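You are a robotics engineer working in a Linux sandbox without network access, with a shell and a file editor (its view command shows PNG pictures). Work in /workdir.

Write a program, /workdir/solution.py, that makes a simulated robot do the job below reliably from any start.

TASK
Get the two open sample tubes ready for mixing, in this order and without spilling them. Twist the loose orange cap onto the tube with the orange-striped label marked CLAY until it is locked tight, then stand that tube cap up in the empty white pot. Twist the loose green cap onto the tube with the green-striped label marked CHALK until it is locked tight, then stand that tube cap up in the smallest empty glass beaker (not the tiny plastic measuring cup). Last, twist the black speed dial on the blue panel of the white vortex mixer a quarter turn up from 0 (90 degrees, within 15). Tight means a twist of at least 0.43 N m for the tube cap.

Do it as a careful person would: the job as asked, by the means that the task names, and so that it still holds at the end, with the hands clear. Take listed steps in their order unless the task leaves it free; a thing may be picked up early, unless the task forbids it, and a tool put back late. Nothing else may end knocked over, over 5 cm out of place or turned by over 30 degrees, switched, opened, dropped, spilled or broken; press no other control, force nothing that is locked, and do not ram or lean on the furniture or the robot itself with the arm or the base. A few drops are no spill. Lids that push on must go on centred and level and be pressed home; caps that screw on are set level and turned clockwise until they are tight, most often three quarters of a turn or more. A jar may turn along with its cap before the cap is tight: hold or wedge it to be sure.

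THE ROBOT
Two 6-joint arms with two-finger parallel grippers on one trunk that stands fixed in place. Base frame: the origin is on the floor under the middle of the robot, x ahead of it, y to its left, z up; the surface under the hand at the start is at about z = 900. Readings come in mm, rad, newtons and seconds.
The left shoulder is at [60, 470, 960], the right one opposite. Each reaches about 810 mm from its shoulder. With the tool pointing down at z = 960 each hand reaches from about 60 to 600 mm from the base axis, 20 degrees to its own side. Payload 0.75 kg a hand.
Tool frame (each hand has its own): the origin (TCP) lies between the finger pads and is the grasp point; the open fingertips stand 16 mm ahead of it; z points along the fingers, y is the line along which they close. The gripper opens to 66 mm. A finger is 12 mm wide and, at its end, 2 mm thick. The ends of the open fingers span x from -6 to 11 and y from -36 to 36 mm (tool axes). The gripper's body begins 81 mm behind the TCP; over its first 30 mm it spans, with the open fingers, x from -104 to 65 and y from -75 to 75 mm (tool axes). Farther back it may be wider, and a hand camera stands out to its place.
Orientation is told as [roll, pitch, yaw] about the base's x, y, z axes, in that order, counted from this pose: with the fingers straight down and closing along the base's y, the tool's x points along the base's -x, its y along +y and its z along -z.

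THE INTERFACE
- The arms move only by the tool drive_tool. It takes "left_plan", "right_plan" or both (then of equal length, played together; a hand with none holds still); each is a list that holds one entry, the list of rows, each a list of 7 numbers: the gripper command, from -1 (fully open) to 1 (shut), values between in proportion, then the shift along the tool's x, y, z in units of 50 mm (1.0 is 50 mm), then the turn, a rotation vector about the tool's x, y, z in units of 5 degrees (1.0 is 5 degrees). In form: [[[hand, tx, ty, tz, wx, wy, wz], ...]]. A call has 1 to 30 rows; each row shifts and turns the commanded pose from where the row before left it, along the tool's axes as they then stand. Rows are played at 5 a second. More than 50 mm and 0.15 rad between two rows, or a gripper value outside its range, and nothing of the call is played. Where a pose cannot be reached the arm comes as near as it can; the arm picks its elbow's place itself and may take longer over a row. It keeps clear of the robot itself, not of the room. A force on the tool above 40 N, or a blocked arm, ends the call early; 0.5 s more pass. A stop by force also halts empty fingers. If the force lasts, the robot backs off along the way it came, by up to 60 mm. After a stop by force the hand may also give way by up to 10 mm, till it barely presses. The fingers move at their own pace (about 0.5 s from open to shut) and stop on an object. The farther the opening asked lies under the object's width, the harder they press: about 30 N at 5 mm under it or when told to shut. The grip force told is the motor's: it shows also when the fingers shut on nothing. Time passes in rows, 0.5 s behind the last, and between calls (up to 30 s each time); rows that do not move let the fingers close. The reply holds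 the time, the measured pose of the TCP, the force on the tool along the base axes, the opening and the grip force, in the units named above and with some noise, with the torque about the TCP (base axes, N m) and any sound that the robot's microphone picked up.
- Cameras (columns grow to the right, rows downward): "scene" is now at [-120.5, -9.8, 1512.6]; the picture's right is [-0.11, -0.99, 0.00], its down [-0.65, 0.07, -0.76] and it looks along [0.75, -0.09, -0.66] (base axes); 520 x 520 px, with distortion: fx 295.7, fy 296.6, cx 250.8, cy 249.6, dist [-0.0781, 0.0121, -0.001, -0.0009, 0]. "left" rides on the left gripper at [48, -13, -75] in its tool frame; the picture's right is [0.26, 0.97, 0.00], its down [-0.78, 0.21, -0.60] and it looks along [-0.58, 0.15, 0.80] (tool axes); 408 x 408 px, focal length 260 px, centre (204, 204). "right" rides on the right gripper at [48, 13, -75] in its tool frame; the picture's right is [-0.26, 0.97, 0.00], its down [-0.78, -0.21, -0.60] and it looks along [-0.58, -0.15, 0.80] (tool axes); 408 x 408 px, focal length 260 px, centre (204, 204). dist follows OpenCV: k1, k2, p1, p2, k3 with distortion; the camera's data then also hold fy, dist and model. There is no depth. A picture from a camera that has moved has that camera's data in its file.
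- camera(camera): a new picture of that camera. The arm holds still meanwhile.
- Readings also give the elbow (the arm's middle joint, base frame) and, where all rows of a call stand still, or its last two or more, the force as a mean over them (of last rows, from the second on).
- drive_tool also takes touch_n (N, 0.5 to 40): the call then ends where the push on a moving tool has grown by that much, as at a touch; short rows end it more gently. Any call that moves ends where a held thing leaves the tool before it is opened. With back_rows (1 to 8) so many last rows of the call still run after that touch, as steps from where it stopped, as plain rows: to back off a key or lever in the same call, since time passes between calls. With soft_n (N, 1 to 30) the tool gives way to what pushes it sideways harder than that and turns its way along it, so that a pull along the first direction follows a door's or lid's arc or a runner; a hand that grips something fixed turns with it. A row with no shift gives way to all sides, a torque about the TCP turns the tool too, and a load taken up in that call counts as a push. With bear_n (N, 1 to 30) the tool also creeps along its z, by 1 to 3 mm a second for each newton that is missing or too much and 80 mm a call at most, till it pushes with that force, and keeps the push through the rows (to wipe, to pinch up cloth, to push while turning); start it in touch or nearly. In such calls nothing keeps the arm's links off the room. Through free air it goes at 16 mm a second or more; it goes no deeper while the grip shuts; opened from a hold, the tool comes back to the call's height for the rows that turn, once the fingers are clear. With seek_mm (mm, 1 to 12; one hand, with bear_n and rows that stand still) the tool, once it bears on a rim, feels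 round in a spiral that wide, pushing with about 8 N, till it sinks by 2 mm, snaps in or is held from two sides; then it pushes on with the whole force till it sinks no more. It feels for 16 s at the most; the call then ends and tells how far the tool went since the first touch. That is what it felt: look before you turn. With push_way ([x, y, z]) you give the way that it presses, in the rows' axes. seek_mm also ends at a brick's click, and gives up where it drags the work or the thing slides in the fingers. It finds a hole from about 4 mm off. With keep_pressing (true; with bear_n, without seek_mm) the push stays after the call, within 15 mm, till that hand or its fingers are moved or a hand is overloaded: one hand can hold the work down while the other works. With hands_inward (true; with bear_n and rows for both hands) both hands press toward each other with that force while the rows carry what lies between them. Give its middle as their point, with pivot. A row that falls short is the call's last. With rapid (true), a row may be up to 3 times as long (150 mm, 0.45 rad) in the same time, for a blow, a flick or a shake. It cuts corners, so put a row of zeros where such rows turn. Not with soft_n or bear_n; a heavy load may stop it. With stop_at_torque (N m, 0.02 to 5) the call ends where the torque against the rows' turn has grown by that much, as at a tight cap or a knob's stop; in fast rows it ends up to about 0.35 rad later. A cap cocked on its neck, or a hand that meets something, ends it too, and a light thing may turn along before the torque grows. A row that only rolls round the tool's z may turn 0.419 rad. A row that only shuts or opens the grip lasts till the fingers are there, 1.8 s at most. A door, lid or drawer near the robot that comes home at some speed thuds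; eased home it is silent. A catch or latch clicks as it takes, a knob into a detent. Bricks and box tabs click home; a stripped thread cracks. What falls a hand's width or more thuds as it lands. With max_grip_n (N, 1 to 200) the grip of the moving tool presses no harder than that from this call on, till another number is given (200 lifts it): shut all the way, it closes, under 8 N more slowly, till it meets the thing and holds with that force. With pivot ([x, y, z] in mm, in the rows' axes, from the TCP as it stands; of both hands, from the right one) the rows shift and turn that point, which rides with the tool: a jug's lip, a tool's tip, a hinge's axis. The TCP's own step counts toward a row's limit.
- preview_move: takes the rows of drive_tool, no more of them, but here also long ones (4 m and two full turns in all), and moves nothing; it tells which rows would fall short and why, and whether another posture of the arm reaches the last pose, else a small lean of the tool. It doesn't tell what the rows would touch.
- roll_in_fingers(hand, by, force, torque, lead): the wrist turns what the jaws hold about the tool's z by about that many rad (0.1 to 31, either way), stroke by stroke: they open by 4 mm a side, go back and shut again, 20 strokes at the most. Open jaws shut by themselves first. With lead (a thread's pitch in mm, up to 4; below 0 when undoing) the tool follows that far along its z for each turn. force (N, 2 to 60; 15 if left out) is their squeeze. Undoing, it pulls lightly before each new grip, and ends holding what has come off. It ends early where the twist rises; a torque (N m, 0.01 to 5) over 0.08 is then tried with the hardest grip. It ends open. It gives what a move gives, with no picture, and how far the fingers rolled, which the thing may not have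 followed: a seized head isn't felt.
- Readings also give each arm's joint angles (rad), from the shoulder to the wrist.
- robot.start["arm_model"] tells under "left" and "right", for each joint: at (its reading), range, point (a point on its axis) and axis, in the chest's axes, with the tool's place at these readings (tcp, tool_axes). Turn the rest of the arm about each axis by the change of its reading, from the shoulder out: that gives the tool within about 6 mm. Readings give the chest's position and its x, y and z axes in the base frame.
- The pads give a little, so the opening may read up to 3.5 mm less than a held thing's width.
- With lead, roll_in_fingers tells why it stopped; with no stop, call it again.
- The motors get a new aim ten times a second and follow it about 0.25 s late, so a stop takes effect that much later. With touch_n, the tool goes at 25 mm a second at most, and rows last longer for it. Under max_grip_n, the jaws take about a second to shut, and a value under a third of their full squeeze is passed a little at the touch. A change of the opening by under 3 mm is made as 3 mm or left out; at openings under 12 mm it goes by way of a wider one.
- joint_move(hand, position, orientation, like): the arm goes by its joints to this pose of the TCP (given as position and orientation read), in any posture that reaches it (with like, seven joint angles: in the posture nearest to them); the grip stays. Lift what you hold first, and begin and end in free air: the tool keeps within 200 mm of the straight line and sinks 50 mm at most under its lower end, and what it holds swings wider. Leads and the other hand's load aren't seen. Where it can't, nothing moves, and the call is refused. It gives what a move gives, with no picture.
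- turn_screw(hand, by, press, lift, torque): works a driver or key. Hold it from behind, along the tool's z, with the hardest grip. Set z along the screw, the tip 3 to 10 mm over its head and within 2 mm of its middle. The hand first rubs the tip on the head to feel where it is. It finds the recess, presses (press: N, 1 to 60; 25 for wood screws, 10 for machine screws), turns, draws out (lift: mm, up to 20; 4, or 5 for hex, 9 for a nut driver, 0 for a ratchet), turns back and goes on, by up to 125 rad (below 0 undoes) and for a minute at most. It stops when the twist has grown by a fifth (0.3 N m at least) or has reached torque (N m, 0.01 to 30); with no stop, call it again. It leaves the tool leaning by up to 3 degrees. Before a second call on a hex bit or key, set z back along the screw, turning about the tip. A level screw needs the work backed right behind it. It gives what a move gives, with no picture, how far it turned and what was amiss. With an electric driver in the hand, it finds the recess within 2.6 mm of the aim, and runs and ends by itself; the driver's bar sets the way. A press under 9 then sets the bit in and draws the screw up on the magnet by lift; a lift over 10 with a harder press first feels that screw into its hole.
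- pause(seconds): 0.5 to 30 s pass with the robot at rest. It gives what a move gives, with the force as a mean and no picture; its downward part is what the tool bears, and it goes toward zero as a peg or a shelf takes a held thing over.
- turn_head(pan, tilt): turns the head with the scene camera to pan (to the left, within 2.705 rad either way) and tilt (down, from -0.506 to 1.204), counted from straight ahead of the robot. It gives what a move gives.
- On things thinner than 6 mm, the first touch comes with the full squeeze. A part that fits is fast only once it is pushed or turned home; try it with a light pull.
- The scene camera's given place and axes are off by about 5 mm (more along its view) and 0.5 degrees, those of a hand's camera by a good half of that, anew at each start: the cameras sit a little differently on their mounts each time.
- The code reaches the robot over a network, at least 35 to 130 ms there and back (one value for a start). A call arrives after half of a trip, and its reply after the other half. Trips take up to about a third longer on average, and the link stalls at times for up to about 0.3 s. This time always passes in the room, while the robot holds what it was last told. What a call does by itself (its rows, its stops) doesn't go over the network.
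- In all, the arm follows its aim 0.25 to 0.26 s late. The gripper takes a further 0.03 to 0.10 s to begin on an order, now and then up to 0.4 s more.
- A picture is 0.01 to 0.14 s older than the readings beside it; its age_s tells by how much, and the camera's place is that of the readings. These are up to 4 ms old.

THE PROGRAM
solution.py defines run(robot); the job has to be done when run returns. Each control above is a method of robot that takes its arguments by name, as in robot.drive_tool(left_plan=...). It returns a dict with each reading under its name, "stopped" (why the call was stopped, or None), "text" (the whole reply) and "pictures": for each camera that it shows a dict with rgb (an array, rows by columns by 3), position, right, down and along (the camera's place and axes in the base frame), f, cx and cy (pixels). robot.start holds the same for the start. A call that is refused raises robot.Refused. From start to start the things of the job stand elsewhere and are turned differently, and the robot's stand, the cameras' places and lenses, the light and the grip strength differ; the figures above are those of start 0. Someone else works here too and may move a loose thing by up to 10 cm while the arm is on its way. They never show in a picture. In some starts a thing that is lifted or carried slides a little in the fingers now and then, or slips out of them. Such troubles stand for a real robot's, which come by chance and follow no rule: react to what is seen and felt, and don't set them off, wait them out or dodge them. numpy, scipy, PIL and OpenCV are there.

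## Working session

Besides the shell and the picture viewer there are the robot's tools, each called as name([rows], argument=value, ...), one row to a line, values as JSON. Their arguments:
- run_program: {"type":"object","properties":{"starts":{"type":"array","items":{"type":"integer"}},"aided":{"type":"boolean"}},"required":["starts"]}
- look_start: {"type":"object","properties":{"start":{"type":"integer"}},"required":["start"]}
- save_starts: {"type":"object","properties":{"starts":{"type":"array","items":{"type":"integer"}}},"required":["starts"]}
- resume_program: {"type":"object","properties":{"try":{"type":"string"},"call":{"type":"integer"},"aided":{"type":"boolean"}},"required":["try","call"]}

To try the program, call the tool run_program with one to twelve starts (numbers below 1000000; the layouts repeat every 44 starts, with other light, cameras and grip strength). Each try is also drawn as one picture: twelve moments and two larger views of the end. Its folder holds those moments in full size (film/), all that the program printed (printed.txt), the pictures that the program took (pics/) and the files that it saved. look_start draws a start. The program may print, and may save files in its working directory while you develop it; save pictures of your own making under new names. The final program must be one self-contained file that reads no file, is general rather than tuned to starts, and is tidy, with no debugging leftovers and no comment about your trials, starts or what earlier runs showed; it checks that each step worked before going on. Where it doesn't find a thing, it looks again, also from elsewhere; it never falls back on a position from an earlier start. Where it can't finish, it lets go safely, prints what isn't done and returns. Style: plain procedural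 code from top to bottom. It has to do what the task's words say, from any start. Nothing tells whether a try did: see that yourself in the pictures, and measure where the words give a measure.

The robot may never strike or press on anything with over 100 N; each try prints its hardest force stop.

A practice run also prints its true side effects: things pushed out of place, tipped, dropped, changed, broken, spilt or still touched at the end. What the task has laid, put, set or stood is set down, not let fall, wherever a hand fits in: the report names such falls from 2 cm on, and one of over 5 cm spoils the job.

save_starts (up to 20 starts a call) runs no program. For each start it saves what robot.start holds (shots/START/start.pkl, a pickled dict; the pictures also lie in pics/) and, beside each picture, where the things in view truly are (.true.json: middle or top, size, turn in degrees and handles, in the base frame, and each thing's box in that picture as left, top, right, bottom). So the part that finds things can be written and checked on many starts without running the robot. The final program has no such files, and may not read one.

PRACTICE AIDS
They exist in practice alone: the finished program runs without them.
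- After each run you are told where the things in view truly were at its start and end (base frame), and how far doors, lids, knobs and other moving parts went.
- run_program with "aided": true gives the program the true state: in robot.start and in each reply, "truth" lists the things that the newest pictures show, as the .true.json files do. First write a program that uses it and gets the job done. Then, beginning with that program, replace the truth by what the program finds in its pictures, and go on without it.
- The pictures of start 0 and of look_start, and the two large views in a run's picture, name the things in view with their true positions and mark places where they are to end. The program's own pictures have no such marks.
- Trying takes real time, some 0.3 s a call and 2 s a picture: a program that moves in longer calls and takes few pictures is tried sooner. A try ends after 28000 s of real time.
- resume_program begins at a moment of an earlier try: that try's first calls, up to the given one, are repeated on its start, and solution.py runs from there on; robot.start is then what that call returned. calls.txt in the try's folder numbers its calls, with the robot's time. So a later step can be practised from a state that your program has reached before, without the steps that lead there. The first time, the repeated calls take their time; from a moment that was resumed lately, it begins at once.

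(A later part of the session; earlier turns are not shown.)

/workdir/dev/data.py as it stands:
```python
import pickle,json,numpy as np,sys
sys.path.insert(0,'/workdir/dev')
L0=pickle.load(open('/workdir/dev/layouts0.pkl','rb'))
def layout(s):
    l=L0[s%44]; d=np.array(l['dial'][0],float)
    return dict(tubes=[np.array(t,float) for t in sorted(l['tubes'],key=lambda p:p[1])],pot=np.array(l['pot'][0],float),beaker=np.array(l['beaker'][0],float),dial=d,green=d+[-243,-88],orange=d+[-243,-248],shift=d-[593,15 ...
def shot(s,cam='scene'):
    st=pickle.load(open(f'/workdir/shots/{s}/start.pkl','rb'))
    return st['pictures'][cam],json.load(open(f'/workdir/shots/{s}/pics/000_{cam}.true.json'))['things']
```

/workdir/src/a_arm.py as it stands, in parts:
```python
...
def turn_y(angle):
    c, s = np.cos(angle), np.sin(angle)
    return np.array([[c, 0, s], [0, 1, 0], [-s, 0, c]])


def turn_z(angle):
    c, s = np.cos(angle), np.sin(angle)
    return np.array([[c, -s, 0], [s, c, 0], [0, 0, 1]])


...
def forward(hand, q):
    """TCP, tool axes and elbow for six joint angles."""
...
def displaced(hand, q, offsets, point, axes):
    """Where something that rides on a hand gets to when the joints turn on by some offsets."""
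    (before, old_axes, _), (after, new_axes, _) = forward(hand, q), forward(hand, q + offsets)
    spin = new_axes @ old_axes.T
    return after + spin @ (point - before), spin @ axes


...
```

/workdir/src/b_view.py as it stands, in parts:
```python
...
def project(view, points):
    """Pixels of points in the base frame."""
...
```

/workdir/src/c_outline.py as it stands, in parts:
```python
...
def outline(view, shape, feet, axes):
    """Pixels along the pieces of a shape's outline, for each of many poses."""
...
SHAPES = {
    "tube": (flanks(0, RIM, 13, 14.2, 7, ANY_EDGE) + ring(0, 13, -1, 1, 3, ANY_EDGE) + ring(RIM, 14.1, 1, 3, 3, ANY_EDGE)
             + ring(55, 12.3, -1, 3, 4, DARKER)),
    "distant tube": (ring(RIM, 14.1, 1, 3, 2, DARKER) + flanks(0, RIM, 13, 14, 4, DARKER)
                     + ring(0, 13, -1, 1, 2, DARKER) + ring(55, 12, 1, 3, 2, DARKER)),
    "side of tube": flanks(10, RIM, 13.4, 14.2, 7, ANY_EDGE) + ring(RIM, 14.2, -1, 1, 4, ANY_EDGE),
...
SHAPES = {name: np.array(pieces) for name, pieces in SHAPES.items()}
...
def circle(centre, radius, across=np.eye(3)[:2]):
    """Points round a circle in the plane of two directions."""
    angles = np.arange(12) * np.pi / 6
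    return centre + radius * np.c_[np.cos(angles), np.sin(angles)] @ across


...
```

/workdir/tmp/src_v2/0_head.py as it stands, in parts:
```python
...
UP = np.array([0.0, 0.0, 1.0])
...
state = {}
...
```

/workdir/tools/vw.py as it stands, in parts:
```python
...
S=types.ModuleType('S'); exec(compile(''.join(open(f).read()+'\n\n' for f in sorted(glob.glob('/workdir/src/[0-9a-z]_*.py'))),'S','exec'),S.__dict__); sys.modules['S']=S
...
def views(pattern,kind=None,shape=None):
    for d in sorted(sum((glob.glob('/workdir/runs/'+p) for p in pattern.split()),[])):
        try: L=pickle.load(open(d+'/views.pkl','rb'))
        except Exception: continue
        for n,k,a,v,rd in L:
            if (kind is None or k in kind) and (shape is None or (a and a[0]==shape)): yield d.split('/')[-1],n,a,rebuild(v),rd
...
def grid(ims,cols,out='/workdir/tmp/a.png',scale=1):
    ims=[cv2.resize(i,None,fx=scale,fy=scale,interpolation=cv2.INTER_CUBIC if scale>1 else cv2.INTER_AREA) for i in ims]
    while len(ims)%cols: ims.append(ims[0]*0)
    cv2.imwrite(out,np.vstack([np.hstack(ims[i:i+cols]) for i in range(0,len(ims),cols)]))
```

View /workdir/runs/031_start1020/film.png

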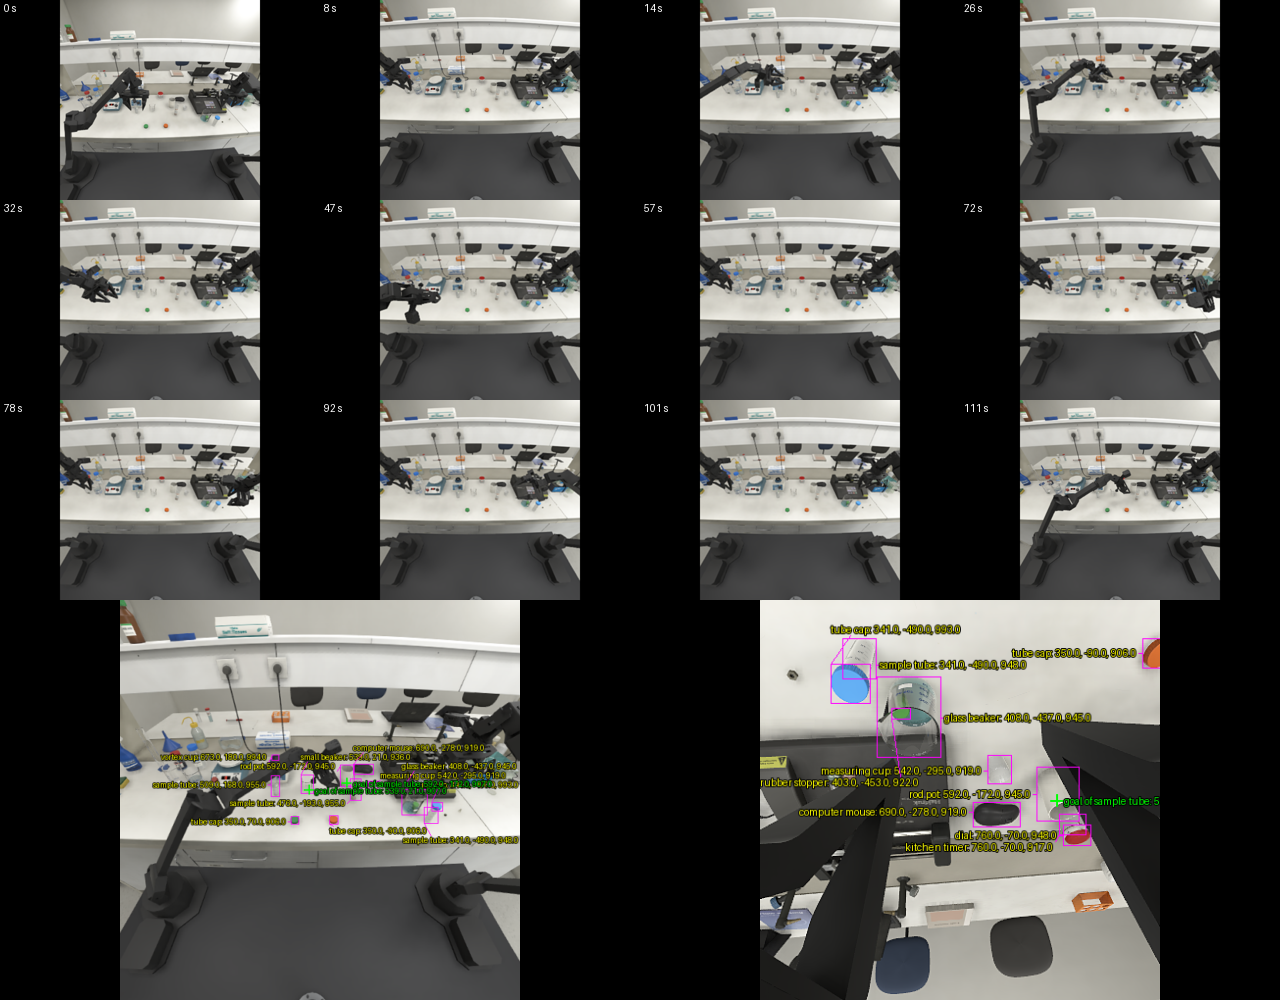

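```bash
cd /workdir; cat > tools/cal.py <<'E'
import sys; sys.path.insert(0,'/workdir/tools')
from vw import *
from data import layout
from scipy.optimize import least_squares
from scipy.spatial.transform import Rotation as Rot
S.state.update(offsets={h:np.zeros(6) for h in S.HANDS},eye={})
def loads(q):
    a=np.cumsum([q[1],q[2]])+[S.ELBOW_BEND,0]; p,A,_=S.forward('left',np.r_[0,q[1:]])
    z=A[:,2]; R=S.turn_y(a[1]); ax3=R[:,2]; ax4=(R@S.turn_z(q[3]))[:,1]; m=np.cross(z,[0,0,-1.])*0.2
    return np.array([0,0.61*np.sin(a[0])+0.6*np.sin(a[1])+m[1],0.6*np.sin(a[1])+m[1],m@ax3,m@ax4,0])
names=['d%d'%i for i in range(6)]+['f1','f2','f3','f4','cx','cy','cz','tx','ty','tz','foc']
def model(hand,q,view,x):
    dq=x[:6]+np.r_[0,x[6:10],0]*loads(q)
    place,axes=S.displaced(hand,q,dq,view['place'],view['axes'])
    return dict(view,place=place+axes@x[13:16],axes=axes@Rot.from_rotvec(x[10:13]).as_matrix(),focal=view['focal']*(1+x[16]))
def data(pat='031*'):
    for d in sorted(glob.glob('/workdir/runs/'+pat)):
        marks,sg,off=pickle.load(open(d+'/cal.pkl','rb')); L=layout(int(d.split('start')[1]))
        yield d[-4:],np.array([marks[n] for n in S.MARKS]),sg,np.array([np.r_[L['orange'],906],np.r_[L['green'],906]])
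if __name__=='__main__':
  base=[.03,.03,.03,.07,.07,.07]; z=1e-6
  for nm,sig in (('joints',base+[z]*11),('flex',base+[.03,.03,.1,.1]+[z]*7),('mount',base+[z]*4+[.006]*3+[2]*3+[z]),('flex+mount',base+[.03,.03,.1,.1]+[.006]*3+[2]*3+[z]),('all',base+[.03,.03,.1,.1]+[.006]*3+[2]*3+[.02])):
    sig=np.array(sig); print(nm); tot=[]
    for s,marks,sg,T in data():
      for h in S.HANDS:
        O=[o for o in sg if o[0]==h]
        res=lambda x:np.concatenate([S.project(model(h,q,v,x*sig),T[n])-p for _,q,v,n,p in O])
        x=least_squares(lambda x:np.r_[res(x)/0.6,x],np.zeros(17),loss='soft_l1').x; X=x*sig; tot.append(res(x).std())
        if nm in('flex+mount','all'): print('  ',s,h[0],len(O),'rms %.2f'%res(x).std(),np.degrees(X[:13]),X[13:16],'%.3f'%X[16])
    print('  rms',np.round(tot,2).tolist())
E
python3 tools/cal.py
```

```text
joints
  rms [2.11, 0.93, 1.19, 1.21, 0.73, 0.35, 0.83, 1.35]
flex
  rms [1.24, 0.72, 0.79, 1.06, 0.62, 0.23, 0.47, 0.93]
mount
  rms [1.46, 0.27, 0.3, 0.34, 0.59, 0.2, 0.42, 1.13]
flex+mount
   1001 l 11 rms 1.00 [-1.5  2.6 -0.1  7.   3.  -4.4 -1.5 -1.8 -1.8  5.6 -0.   0.3  0.1] [ 1.  -1.   0.2] 0.000
   1001 r 18 rms 0.18 [ 0.2  0.1 -0.3 -0.8  0.2 -0.5 -0.1  0.6 -0.2  0.5 -0.3  0.1  0.1] [-0.3  0.   0.9] 0.000
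   1003 l 18 rms 0.29 [ 0.5  0.1  0.2 -0.6  0.5  0.8 -0.1  0.2  0.3  0.5 -0.4 -0.2 -0.1] [-0.  -0.4 -0.2] 0.000
   1003 r 18 rms 0.28 [ 0.4 -0.8  0.4 -0.2 -1.5  1.1  0.4  0.2  1.5  1.6  0.1  0.4  0.2] [0.3 0.6 0.4] 0.000
   1004 l 18 rms 0.51 [ 2.1  0.1  0.2 -4.4  2.2 -0.9 -0.3 -0.5  1.4  0.2 -0.2  0.2  0.2] [-1.1 -1.6 -1.3] -0.000
   1004 r 17 rms 0.15 [-0.4 -0.6  0.5  1.4 -0.5  3.7  0.3 -0.3  0.5  0.5  0.  -0.1 -0.1] [ 1.   0.6 -0. ] 0.000
   1020 l 18 rms 0.26 [ 1.5 -0.4  0.7 -4.2 -0.1  2.8  0.2 -0.1  0.7 -1.4 -0.1  0.   0.1] [-0.5  0.7 -0.5] 0.000
   1020 r 18 rms 0.57 [ 0.3 -1.6  1.5  2.  -4.2  2.7  0.4  0.6  1.  -9.3 -0.  -0.1 -0.1] [1.9 2.2 0.5] 0.000
  rms [1.0, 0.18, 0.29, 0.28, 0.51, 0.15, 0.26, 0.57]
all
   1001 l 11 rms 1.00 [-1.5  2.6 -0.1  7.1  3.1 -4.4 -1.5 -1.7 -1.7  5.3 -0.   0.3  0.1] [ 1.  -1.  -0.1] 0.002
   1001 r 18 rms 0.18 [ 0.2  0.1 -0.3 -0.8  0.2 -0.5 -0.1  0.6 -0.2  0.5 -0.3  0.1  0.1] [-0.3  0.   0.8] 0.001
   1003 l 18 rms 0.27 [ 0.5 -0.2  0.2 -0.6  0.5  0.8  0.1  0.4  0.8  0.5 -0.3 -0.2 -0.1] [-0.1 -0.6 -1.1] 0.005
   1003 r 18 rms 0.28 [ 0.4 -0.9  0.4 -0.2 -1.5  1.1  0.4  0.2  1.7  1.8  0.1  0.4  0.2] [0.4 0.6 0.3] 0.001
   1004 l 18 rms 0.51 [ 2.   0.4  0.2 -4.4  2.2 -0.9 -0.5 -0.6  1.1  0.1 -0.2  0.2  0.2] [-1.  -1.3 -0. ] -0.006
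   1004 r 17 rms 0.15 [-0.4 -0.6  0.5  1.4 -0.5  3.7  0.3 -0.3  0.6  0.7  0.  -0.1 -0.1] [ 0.9  0.5 -0.1] 0.001
   1020 l 18 rms 0.25 [ 1.5 -0.4  0.7 -4.2 -0.1  2.8  0.2 -0.1  0.8 -1.4 -0.1  0.   0.1] [-0.5  0.7 -0.7] 0.001
   1020 r 18 rms 0.58 [ 0.3 -1.8  1.4  2.  -4.2  2.7  0.5  0.8  1.6 -9.1  0.  -0.1 -0.1] [1.7 2.  0.2] 0.003
  rms [1.0, 0.18, 0.27, 0.28, 0.51, 0.15, 0.25, 0.58]
```

```bash
cd /workdir; cat > tmp/v15.py <<'E'
import sys; sys.path.insert(0,'tools')
from vw import *
from data import layout
ims=[]
for d,n,a,v,rd in views('031_start1003 031_start1001 031_start1004',('data',)):
    if a[0] in 'ACEFG' and 'tube' in a[1]:
        L=layout(int(d[-4:])); T=np.r_[L['tubes'][int('CHALK' in a[1])],900]
        im=v['rgb'][...,::-1].copy()
        for p in S.outline(v,S.SHAPES['tube'],T[None],S.UP[None]).reshape(-1,2): cv2.circle(im,(int(p[0]),int(p[1])),1,(255,0,255),-1)
        cv2.putText(im,'%s %d %s %s %s'%(d[-4:],n,a[0],a[1][:5],a[2]),(3,14),0,.55,(0,0,255),1); ims.append(im[:330])
grid(ims[:20],5,scale=0.7)
E
python3 tmp/v15.py
```

```text
(no output)
```

View /workdir/tmp/a.png

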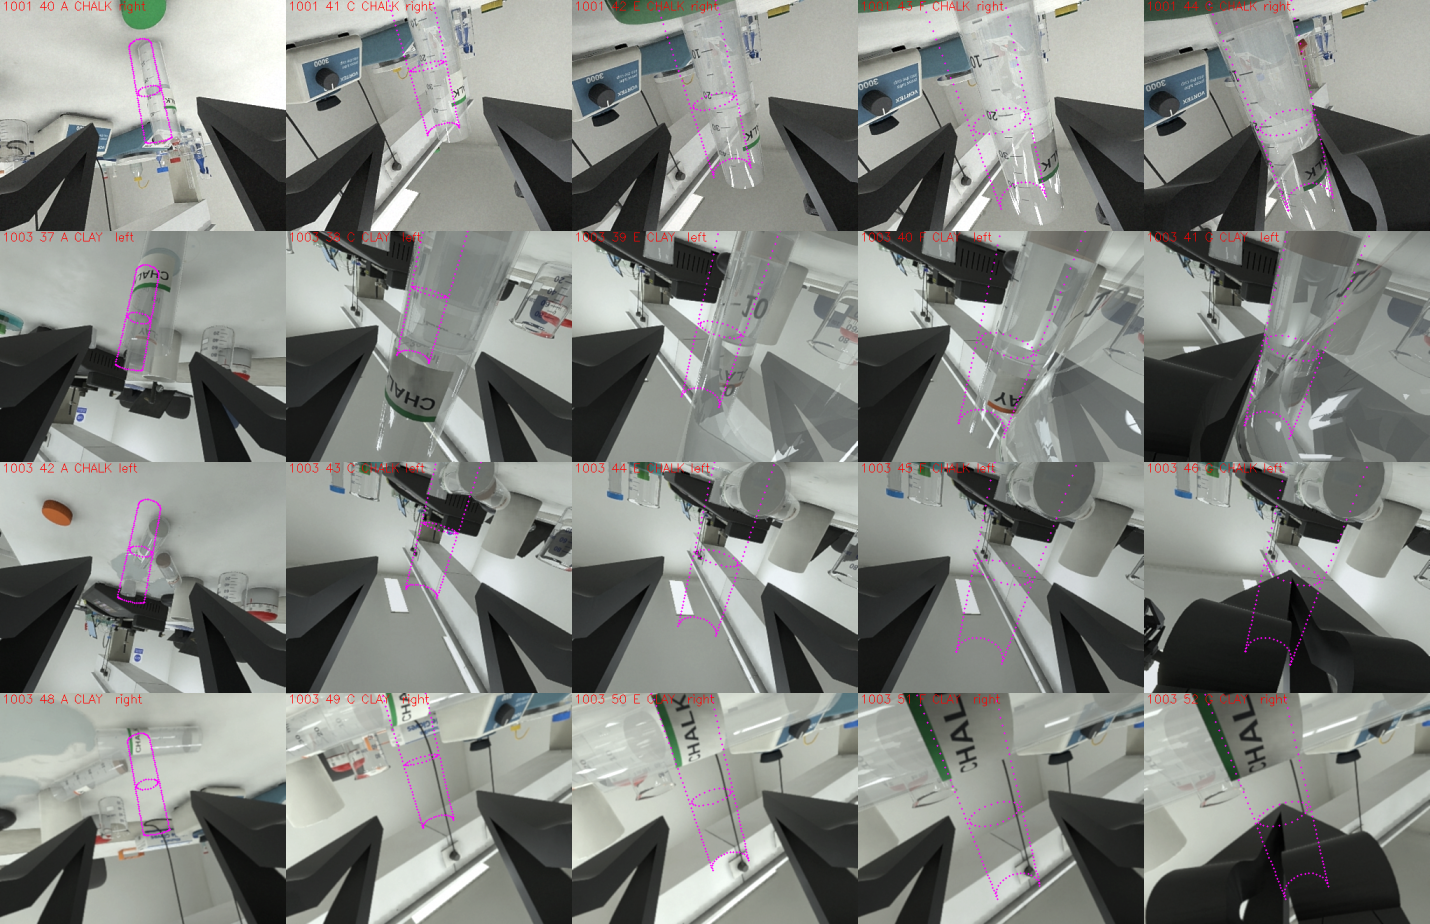

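```bash
cd /workdir && wc -l src/* && cat tools/mk.sh
```

```text
   43 src/0_head.py
  267 src/a_arm.py
   87 src/b_view.py
  173 src/c_outline.py
   68 src/d_calibrate.py
  151 src/d_survey.py
  263 src/e_plan.py
  363 src/f_steps.py
    1 src/y_note.py
   41 src/z_run.py
 1457 total
#!/bin/bash
# mk.sh exp/dev.py : dev build (all parts + harness + experiment); mk.sh : plain build (notes still in)
cd /workdir
(for f in src/[0-9a-z]_*.py; do cat $f; [ $f != src/z_run.py ] && echo && echo; done) > solution.py
if [ -n "$1" ]; then (echo; echo "import pickle"; cat "$@") >> solution.py; fi
python3 -m py_compile solution.py && echo built
```

```bash
cd /workdir && cat src/0_head.py src/a_arm.py
```

```text
"""Cap two sample tubes, stand them in the pot and the beaker, and set the mixer's dial."""
import warnings
from itertools import product

import cv2
import numpy as np
from scipy.optimize import least_squares
from scipy.spatial import cKDTree
from scipy.spatial.distance import cdist
from scipy.spatial.transform import Rotation

warnings.filterwarnings("ignore", message="Gimbal lock")

# The robot (mm, rad).
HANDS = ("left", "right")
SHOULDER = {"left": np.array([60.0, 470, 960]), "right": np.array([60.0, -470, 960])}
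UPPER_ARM, FOREARM, HAND_LENGTH, ELBOW_BEND = 305.85, 300.0, 199.7, 0.196
JOINT_LOW = np.array([-3.0, -1.75, 0.1, -3.0, -1.78, -3.0])
JOINT_HIGH = np.array([3.0, 1.2, 3.0, 3.0, 2.17, 3.0])
JOINT_DEADBAND = np.array([0.0008, 0.0012, 0.0015, 0.003, 0.003, 0.004])
TOOL_DOWN = np.diag([-1.0, 1.0, -1.0])
FULL_OPENING = 66.0
FINGER_OUTLINE = np.array([[12.4, 13.6, -6], [9.2, 0, 16], [-1.2, 0, 16], [-11.9, 2.9, -14]])
UP = np.array([0.0, 0.0, 1.0])

# The things (mm).
TABLE = 900.0
JOBS = (("CLAY tube", "orange cap", "pot"), ("CHALK tube", "green cap", "beaker"))
THINGS = ("pot", "orange cap", "green cap", "dial", "CLAY tube", "CHALK tube", "beaker")
SIZES = {"tube": (15, 110), "capped tube": (18, 114), "cap": (18, 12), "pot": (32, 90), "beaker": (28, 71)}
RIM, CAP_SEAT = 110.0, 101.5
DIAL_HEIGHT, DIAL_DIP, DIAL_TURN = 53.0, 0.63, np.pi / 2

state = {}


class Trouble(Exception):
    """A step didn't work as meant."""


def form(name):
    """What a thing is, apart from its colour."""
    return "capped tube" if name in state["capped"] else name.split()[-1]
# ---------------------------------------------------------------- arm geometry

def turn(axis, angle):
    """Rotation matrix about a unit axis."""
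    return Rotation.from_rotvec(np.multiply(axis, angle)).as_matrix()


def turn_y(angle):
    c, s = np.cos(angle), np.sin(angle)
    return np.array([[c, 0, s], [0, 1, 0], [-s, 0, c]])


def turn_z(angle):
    c, s = np.cos(angle), np.sin(angle)
    return np.array([[c, -s, 0], [s, c, 0], [0, 0, 1]])


def rotvec(matrix):
    return Rotation.from_matrix(matrix).as_rotvec()


def unit(v):
    return v / np.linalg.norm(v, axis=-1, keepdims=True)


def at_height(point, z):
    return np.array([point[0], point[1], z], float)


def tool_axes(heading, dip, roll=0.0):
    """Tool pointing along a heading and dipping under the horizon, its camera underneath."""
    return turn_z(heading) @ turn_y(dip + np.pi / 2) @ turn_z(roll)


def other(hand):
    return HANDS[hand == "left"]


def outward(hand, point):
    """Heading from a hand's shoulder to a point."""
    return np.arctan2(point[1] - SHOULDER[hand][1], point[0] - SHOULDER[hand][0])


def span(hand, point):
    """Horizontal distance from a hand's shoulder to a point."""
    return np.hypot(point[1] - SHOULDER[hand][1], point[0] - SHOULDER[hand][0])


def forward(hand, q):
    """TCP, tool axes and elbow for six joint angles."""
    base = turn_z(q[0])
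    elbow = SHOULDER[hand] + (base @ turn_y(q[1] + ELBOW_BEND))[:, 2] * UPPER_ARM
    forearm = base @ turn_y(q[1] + q[2])
    axes = forearm @ turn_z(q[3]) @ turn_y(q[4]) @ turn_z(q[5])
    return elbow + forearm[:, 2] * FOREARM + axes[:, 2] * HAND_LENGTH, axes, elbow


def inverse(hand, point, axes, near=None):
    """Joint angles for a pose (elbow up, wrist nearest to `near`); None if out of reach."""
    wrist = point - axes[:, 2] * HAND_LENGTH - SHOULDER[hand]
    cosine = (wrist @ wrist - UPPER_ARM ** 2 - FOREARM ** 2) / (2 * UPPER_ARM * FOREARM)
    if abs(cosine) > 0.992:
        return None
    bend = np.arccos(cosine)
    heading = np.arctan2(wrist[1], wrist[0])
    lean = (np.arctan2(np.hypot(wrist[0], wrist[1]), wrist[2])
            - np.arctan2(FOREARM * np.sin(bend), UPPER_ARM + FOREARM * cosine))
    local = (turn_z(heading) @ turn_y(lean + bend)).T @ axes
    pitch, twist = np.arccos(np.clip(local[2, 2], -1, 1)), np.arctan2(local[1, 2], local[0, 2])
    if abs(twist - (0.0 if near is None else near[3])) > np.pi / 2:
        pitch, twist = -pitch, twist - np.pi * np.sign(twist)
    rest = (turn_z(twist) @ turn_y(pitch)).T @ local
    q = np.array([heading, lean - ELBOW_BEND, bend + ELBOW_BEND,
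                  twist, pitch, np.arctan2(rest[1, 0], rest[0, 0])])
    return q if leeway(hand, q) > 0 else None


def leeway(hand, q):
    """The angle that is left to the joint nearest its limit."""
    read = q - state["offsets"][hand]
    return min((read - JOINT_LOW).min(), (JOINT_HIGH - read).min())


def displaced(hand, q, offsets, point, axes):
    """Where something that rides on a hand gets to when the joints turn on by some offsets."""
    (before, old_axes, _), (after, new_axes, _) = forward(hand, q), forward(hand, q + offsets)
    spin = new_axes @ old_axes.T
    return after + spin @ (point - before), spin @ axes


def posture(hand, point, axes, near=None):
    """Joint angles for a pose that has to be within reach."""
    q = inverse(hand, point, axes, near)
    if q is None:
        raise Trouble(f"the {hand} arm can't reach {np.round(point)}")
    return q


def give(q):
    """How far each soft joint sags under gravity, and how far friction makes it trail."""
    angles = np.cumsum([q[1], q[2], q[4]]) + [ELBOW_BEND, 0, 0]
    load = np.sin(angles) @ [0.61, 0.60, 0.20]
    sag = np.array([0, 0.026 * load, 0.006, 0, 0.004 * np.sin(angles[2]), 0])
    drag = np.array([0.0025, 0.004 + 0.0135 * load, 0.006, 0.0025, 0.0035, 0.0025])
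    return sag, drag


# ---------------------------------------------------------------- moving

def call(name, **arguments):
    """Use one control of the robot and keep its readings."""
    try:
        reply = getattr(state["robot"], name)(**arguments)
    except state["robot"].Refused as refusal:
        raise Trouble(f"the robot refused: {refusal}") from None
    if "clock" in reply:
        state["reading"] = reply
    return reply


def joints(hand):
    """An arm's true joint angles."""
    q = np.delete(state["reading"][hand + "_joint angles"], 2)
    return (q * [-1, 1, 1, -1, 1, -1] if hand == "left" else q) + state["offsets"][hand]


def truly(hand, point, axes):
    """The true place and axes of something on a hand, from those that are read."""
    offsets = state["offsets"][hand]
    return displaced(hand, joints(hand) - offsets, offsets, np.array(point, float), axes)


def read_axes(hand):
    return Rotation.from_euler("xyz", state["reading"][hand + "_orientation"]).as_matrix() @ TOOL_DOWN


def pose(hand):
    return truly(hand, state["reading"][hand + "_position"], read_axes(hand))


def gap(hand):
    return state["reading"][hand + "_finger_gap"]


def rows_between(hand, start, end):
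    """The rows that take the commanded pose from start to end."""
    shift, spin = end[0] - start[0], rotvec(start[1].T @ end[1])
    count = int(max(np.linalg.norm(shift) / 48, np.linalg.norm(spin) / 0.145)) + 1
    rows = []
    for k in range(count):
        axes = start[1] @ turn(spin, k / count)
        step = np.r_[axes.T @ shift / 50, np.degrees(spin) / 5] / count
        rows.append([state["grip"][hand]] + step.tolist())
    return rows


def follow(hand, poses, **options):
    """Drive through poses, a row each, leading every joint by its offset, sag and friction."""
    q = inverse(hand, *pose(hand), joints(hand))
    q = joints(hand) if q is None else q
    way, offsets = state["way"][hand], state["offsets"][hand]
    sag, drag = give(q)
    aim = forward(hand, q - offsets - sag + drag * way)
    rows, ways = [], []
    for point, axes in poses:
        goal = posture(hand, point, axes, q)
        moving = abs(goal - q) > JOINT_DEADBAND
        way = np.where(moving, np.sign(goal - q), way)
        q = np.where(moving, goal, q)
        sag, drag = give(q)
        last, aim = aim, forward(hand, q - offsets - sag + drag * way)
        new = rows_between(hand, last, aim)
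        rows += new
        ways += [way] * len(new)
    for k in range(0, len(rows), 30):
        reply = call("drive_tool", **{hand + "_plan": [rows[k:k + 30]]}, **options)
        if reply["stopped"]:
            slacken(hand)
            return reply["stopped"]
        state["way"][hand] = ways[min(k + 29, len(rows) - 1)]
    return None


def slacken(hand):
    """Note that the robot has made the measured pose its commanded one."""
    sag, drag = give(joints(hand))
    state["way"][hand] = np.clip(sag / drag, -1, 1)


def line(start, end, step=30.0, spin_step=0.11):
    """Poses along a straight line, easing into the last one."""
    spin = rotvec(end[1] @ start[1].T)
    count = max(np.linalg.norm(end[0] - start[0]) / step, np.linalg.norm(spin) / spin_step)
    shares = np.arange(1, int(count) + 2) / (int(count) + 1)
    if count > 0.6:
        shares = np.r_[shares[:-1], 1 - 0.3 * shares[0], 1]
    return [(start[0] + (end[0] - start[0]) * s, turn(spin, s) @ start[1]) for s in shares]


def move(hand, point, axes=None, within=1.5, step=30.0):
    """Go straight to a pose and correct until the readings lie near enough to it."""
    axes = pose(hand)[1] if axes is None else axes
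    for attempt in range(5):
        here = pose(hand)
        off = np.linalg.norm(point - here[0])
        askew = np.linalg.norm(rotvec(axes @ here[1].T))
        if off < within and askew < 0.008 + 0.004 * within:
            break
        stopped = follow(hand, line(here, (point, axes), step))
        if stopped:
            raise Trouble(f"the {hand} hand was stopped: {stopped}")


def lifted(hand, q, share=1.0):
    """A posture a good way higher: lifted about the shoulder or, close to that, straight up."""
    point, axes, _ = forward(hand, q)
    near = span(hand, point - HAND_LENGTH * axes[:, 2]) < 270
    straight = inverse(hand, point + 130 * share * UP, axes, q) if near else None
    return q - [0, 0.3 * share, 0, 0, 0, 0] if straight is None else straight


def raised(hand, q, height=1195):
    """A posture lifted until the hand is high over everything."""
    while forward(hand, q)[0][2] < height:
        q = lifted(hand, q, 0.1)
    return q


def swing(hand, q):
    """Go by the joints to a posture in free air, no lower than the way's ends."""
    start, goal = pose(hand), forward(hand, q)[:2]
    poses = [start]
    for between in np.linspace(joints(hand), q, 200):
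        point, axes, _ = forward(hand, raised(hand, between, min(start[0][2], goal[0][2]) - 15))
        if np.linalg.norm(point - poses[-1][0]) > 36 or np.trace(axes @ poses[-1][1].T) < 1 + 2 * np.cos(0.115):
            poses.append((point, axes))
    stopped = follow(hand, poses[1:] + [goal])
    note("swing", hand, abs(joints(hand) - q).max()) if abs(joints(hand) - q).max() > 0.1 else 0
    if stopped:
        raise Trouble(f"the {hand} arm was stopped: {stopped}")


def go_to(hand, point, axes):
    """From high up, swing over a pose and come down to it."""
    state["parked"].discard(hand)
    swing(hand, raised(hand, posture(hand, point, axes)))
    move(hand, point, axes, within=5)


def rise(hand):
    move(hand, *forward(hand, raised(hand, joints(hand)))[:2], within=25)


def park(*hands):
    """Take hands out of the way of the scene camera and of each other."""
    for hand in hands:
        if hand not in state["parked"]:
            side = 1 if hand == "left" else -1
            swing(hand, inverse(hand, np.array([280, 400 * side, 1200.0]), tool_axes(-0.3 * side, 1.4)))
            state["parked"].add(hand)


def set_grip(hand, opening, **options):
    """Ask for an opening in mm; 0 shuts the fingers."""
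    state["grip"][hand] = float(np.clip(1 - 2 * opening / FULL_OPENING, -1, 1))
    row = [state["grip"][hand], 0, 0, 0, 0, 0, 0]
    call("drive_tool", **{hand + "_plan": [[row]]}, **options)
```

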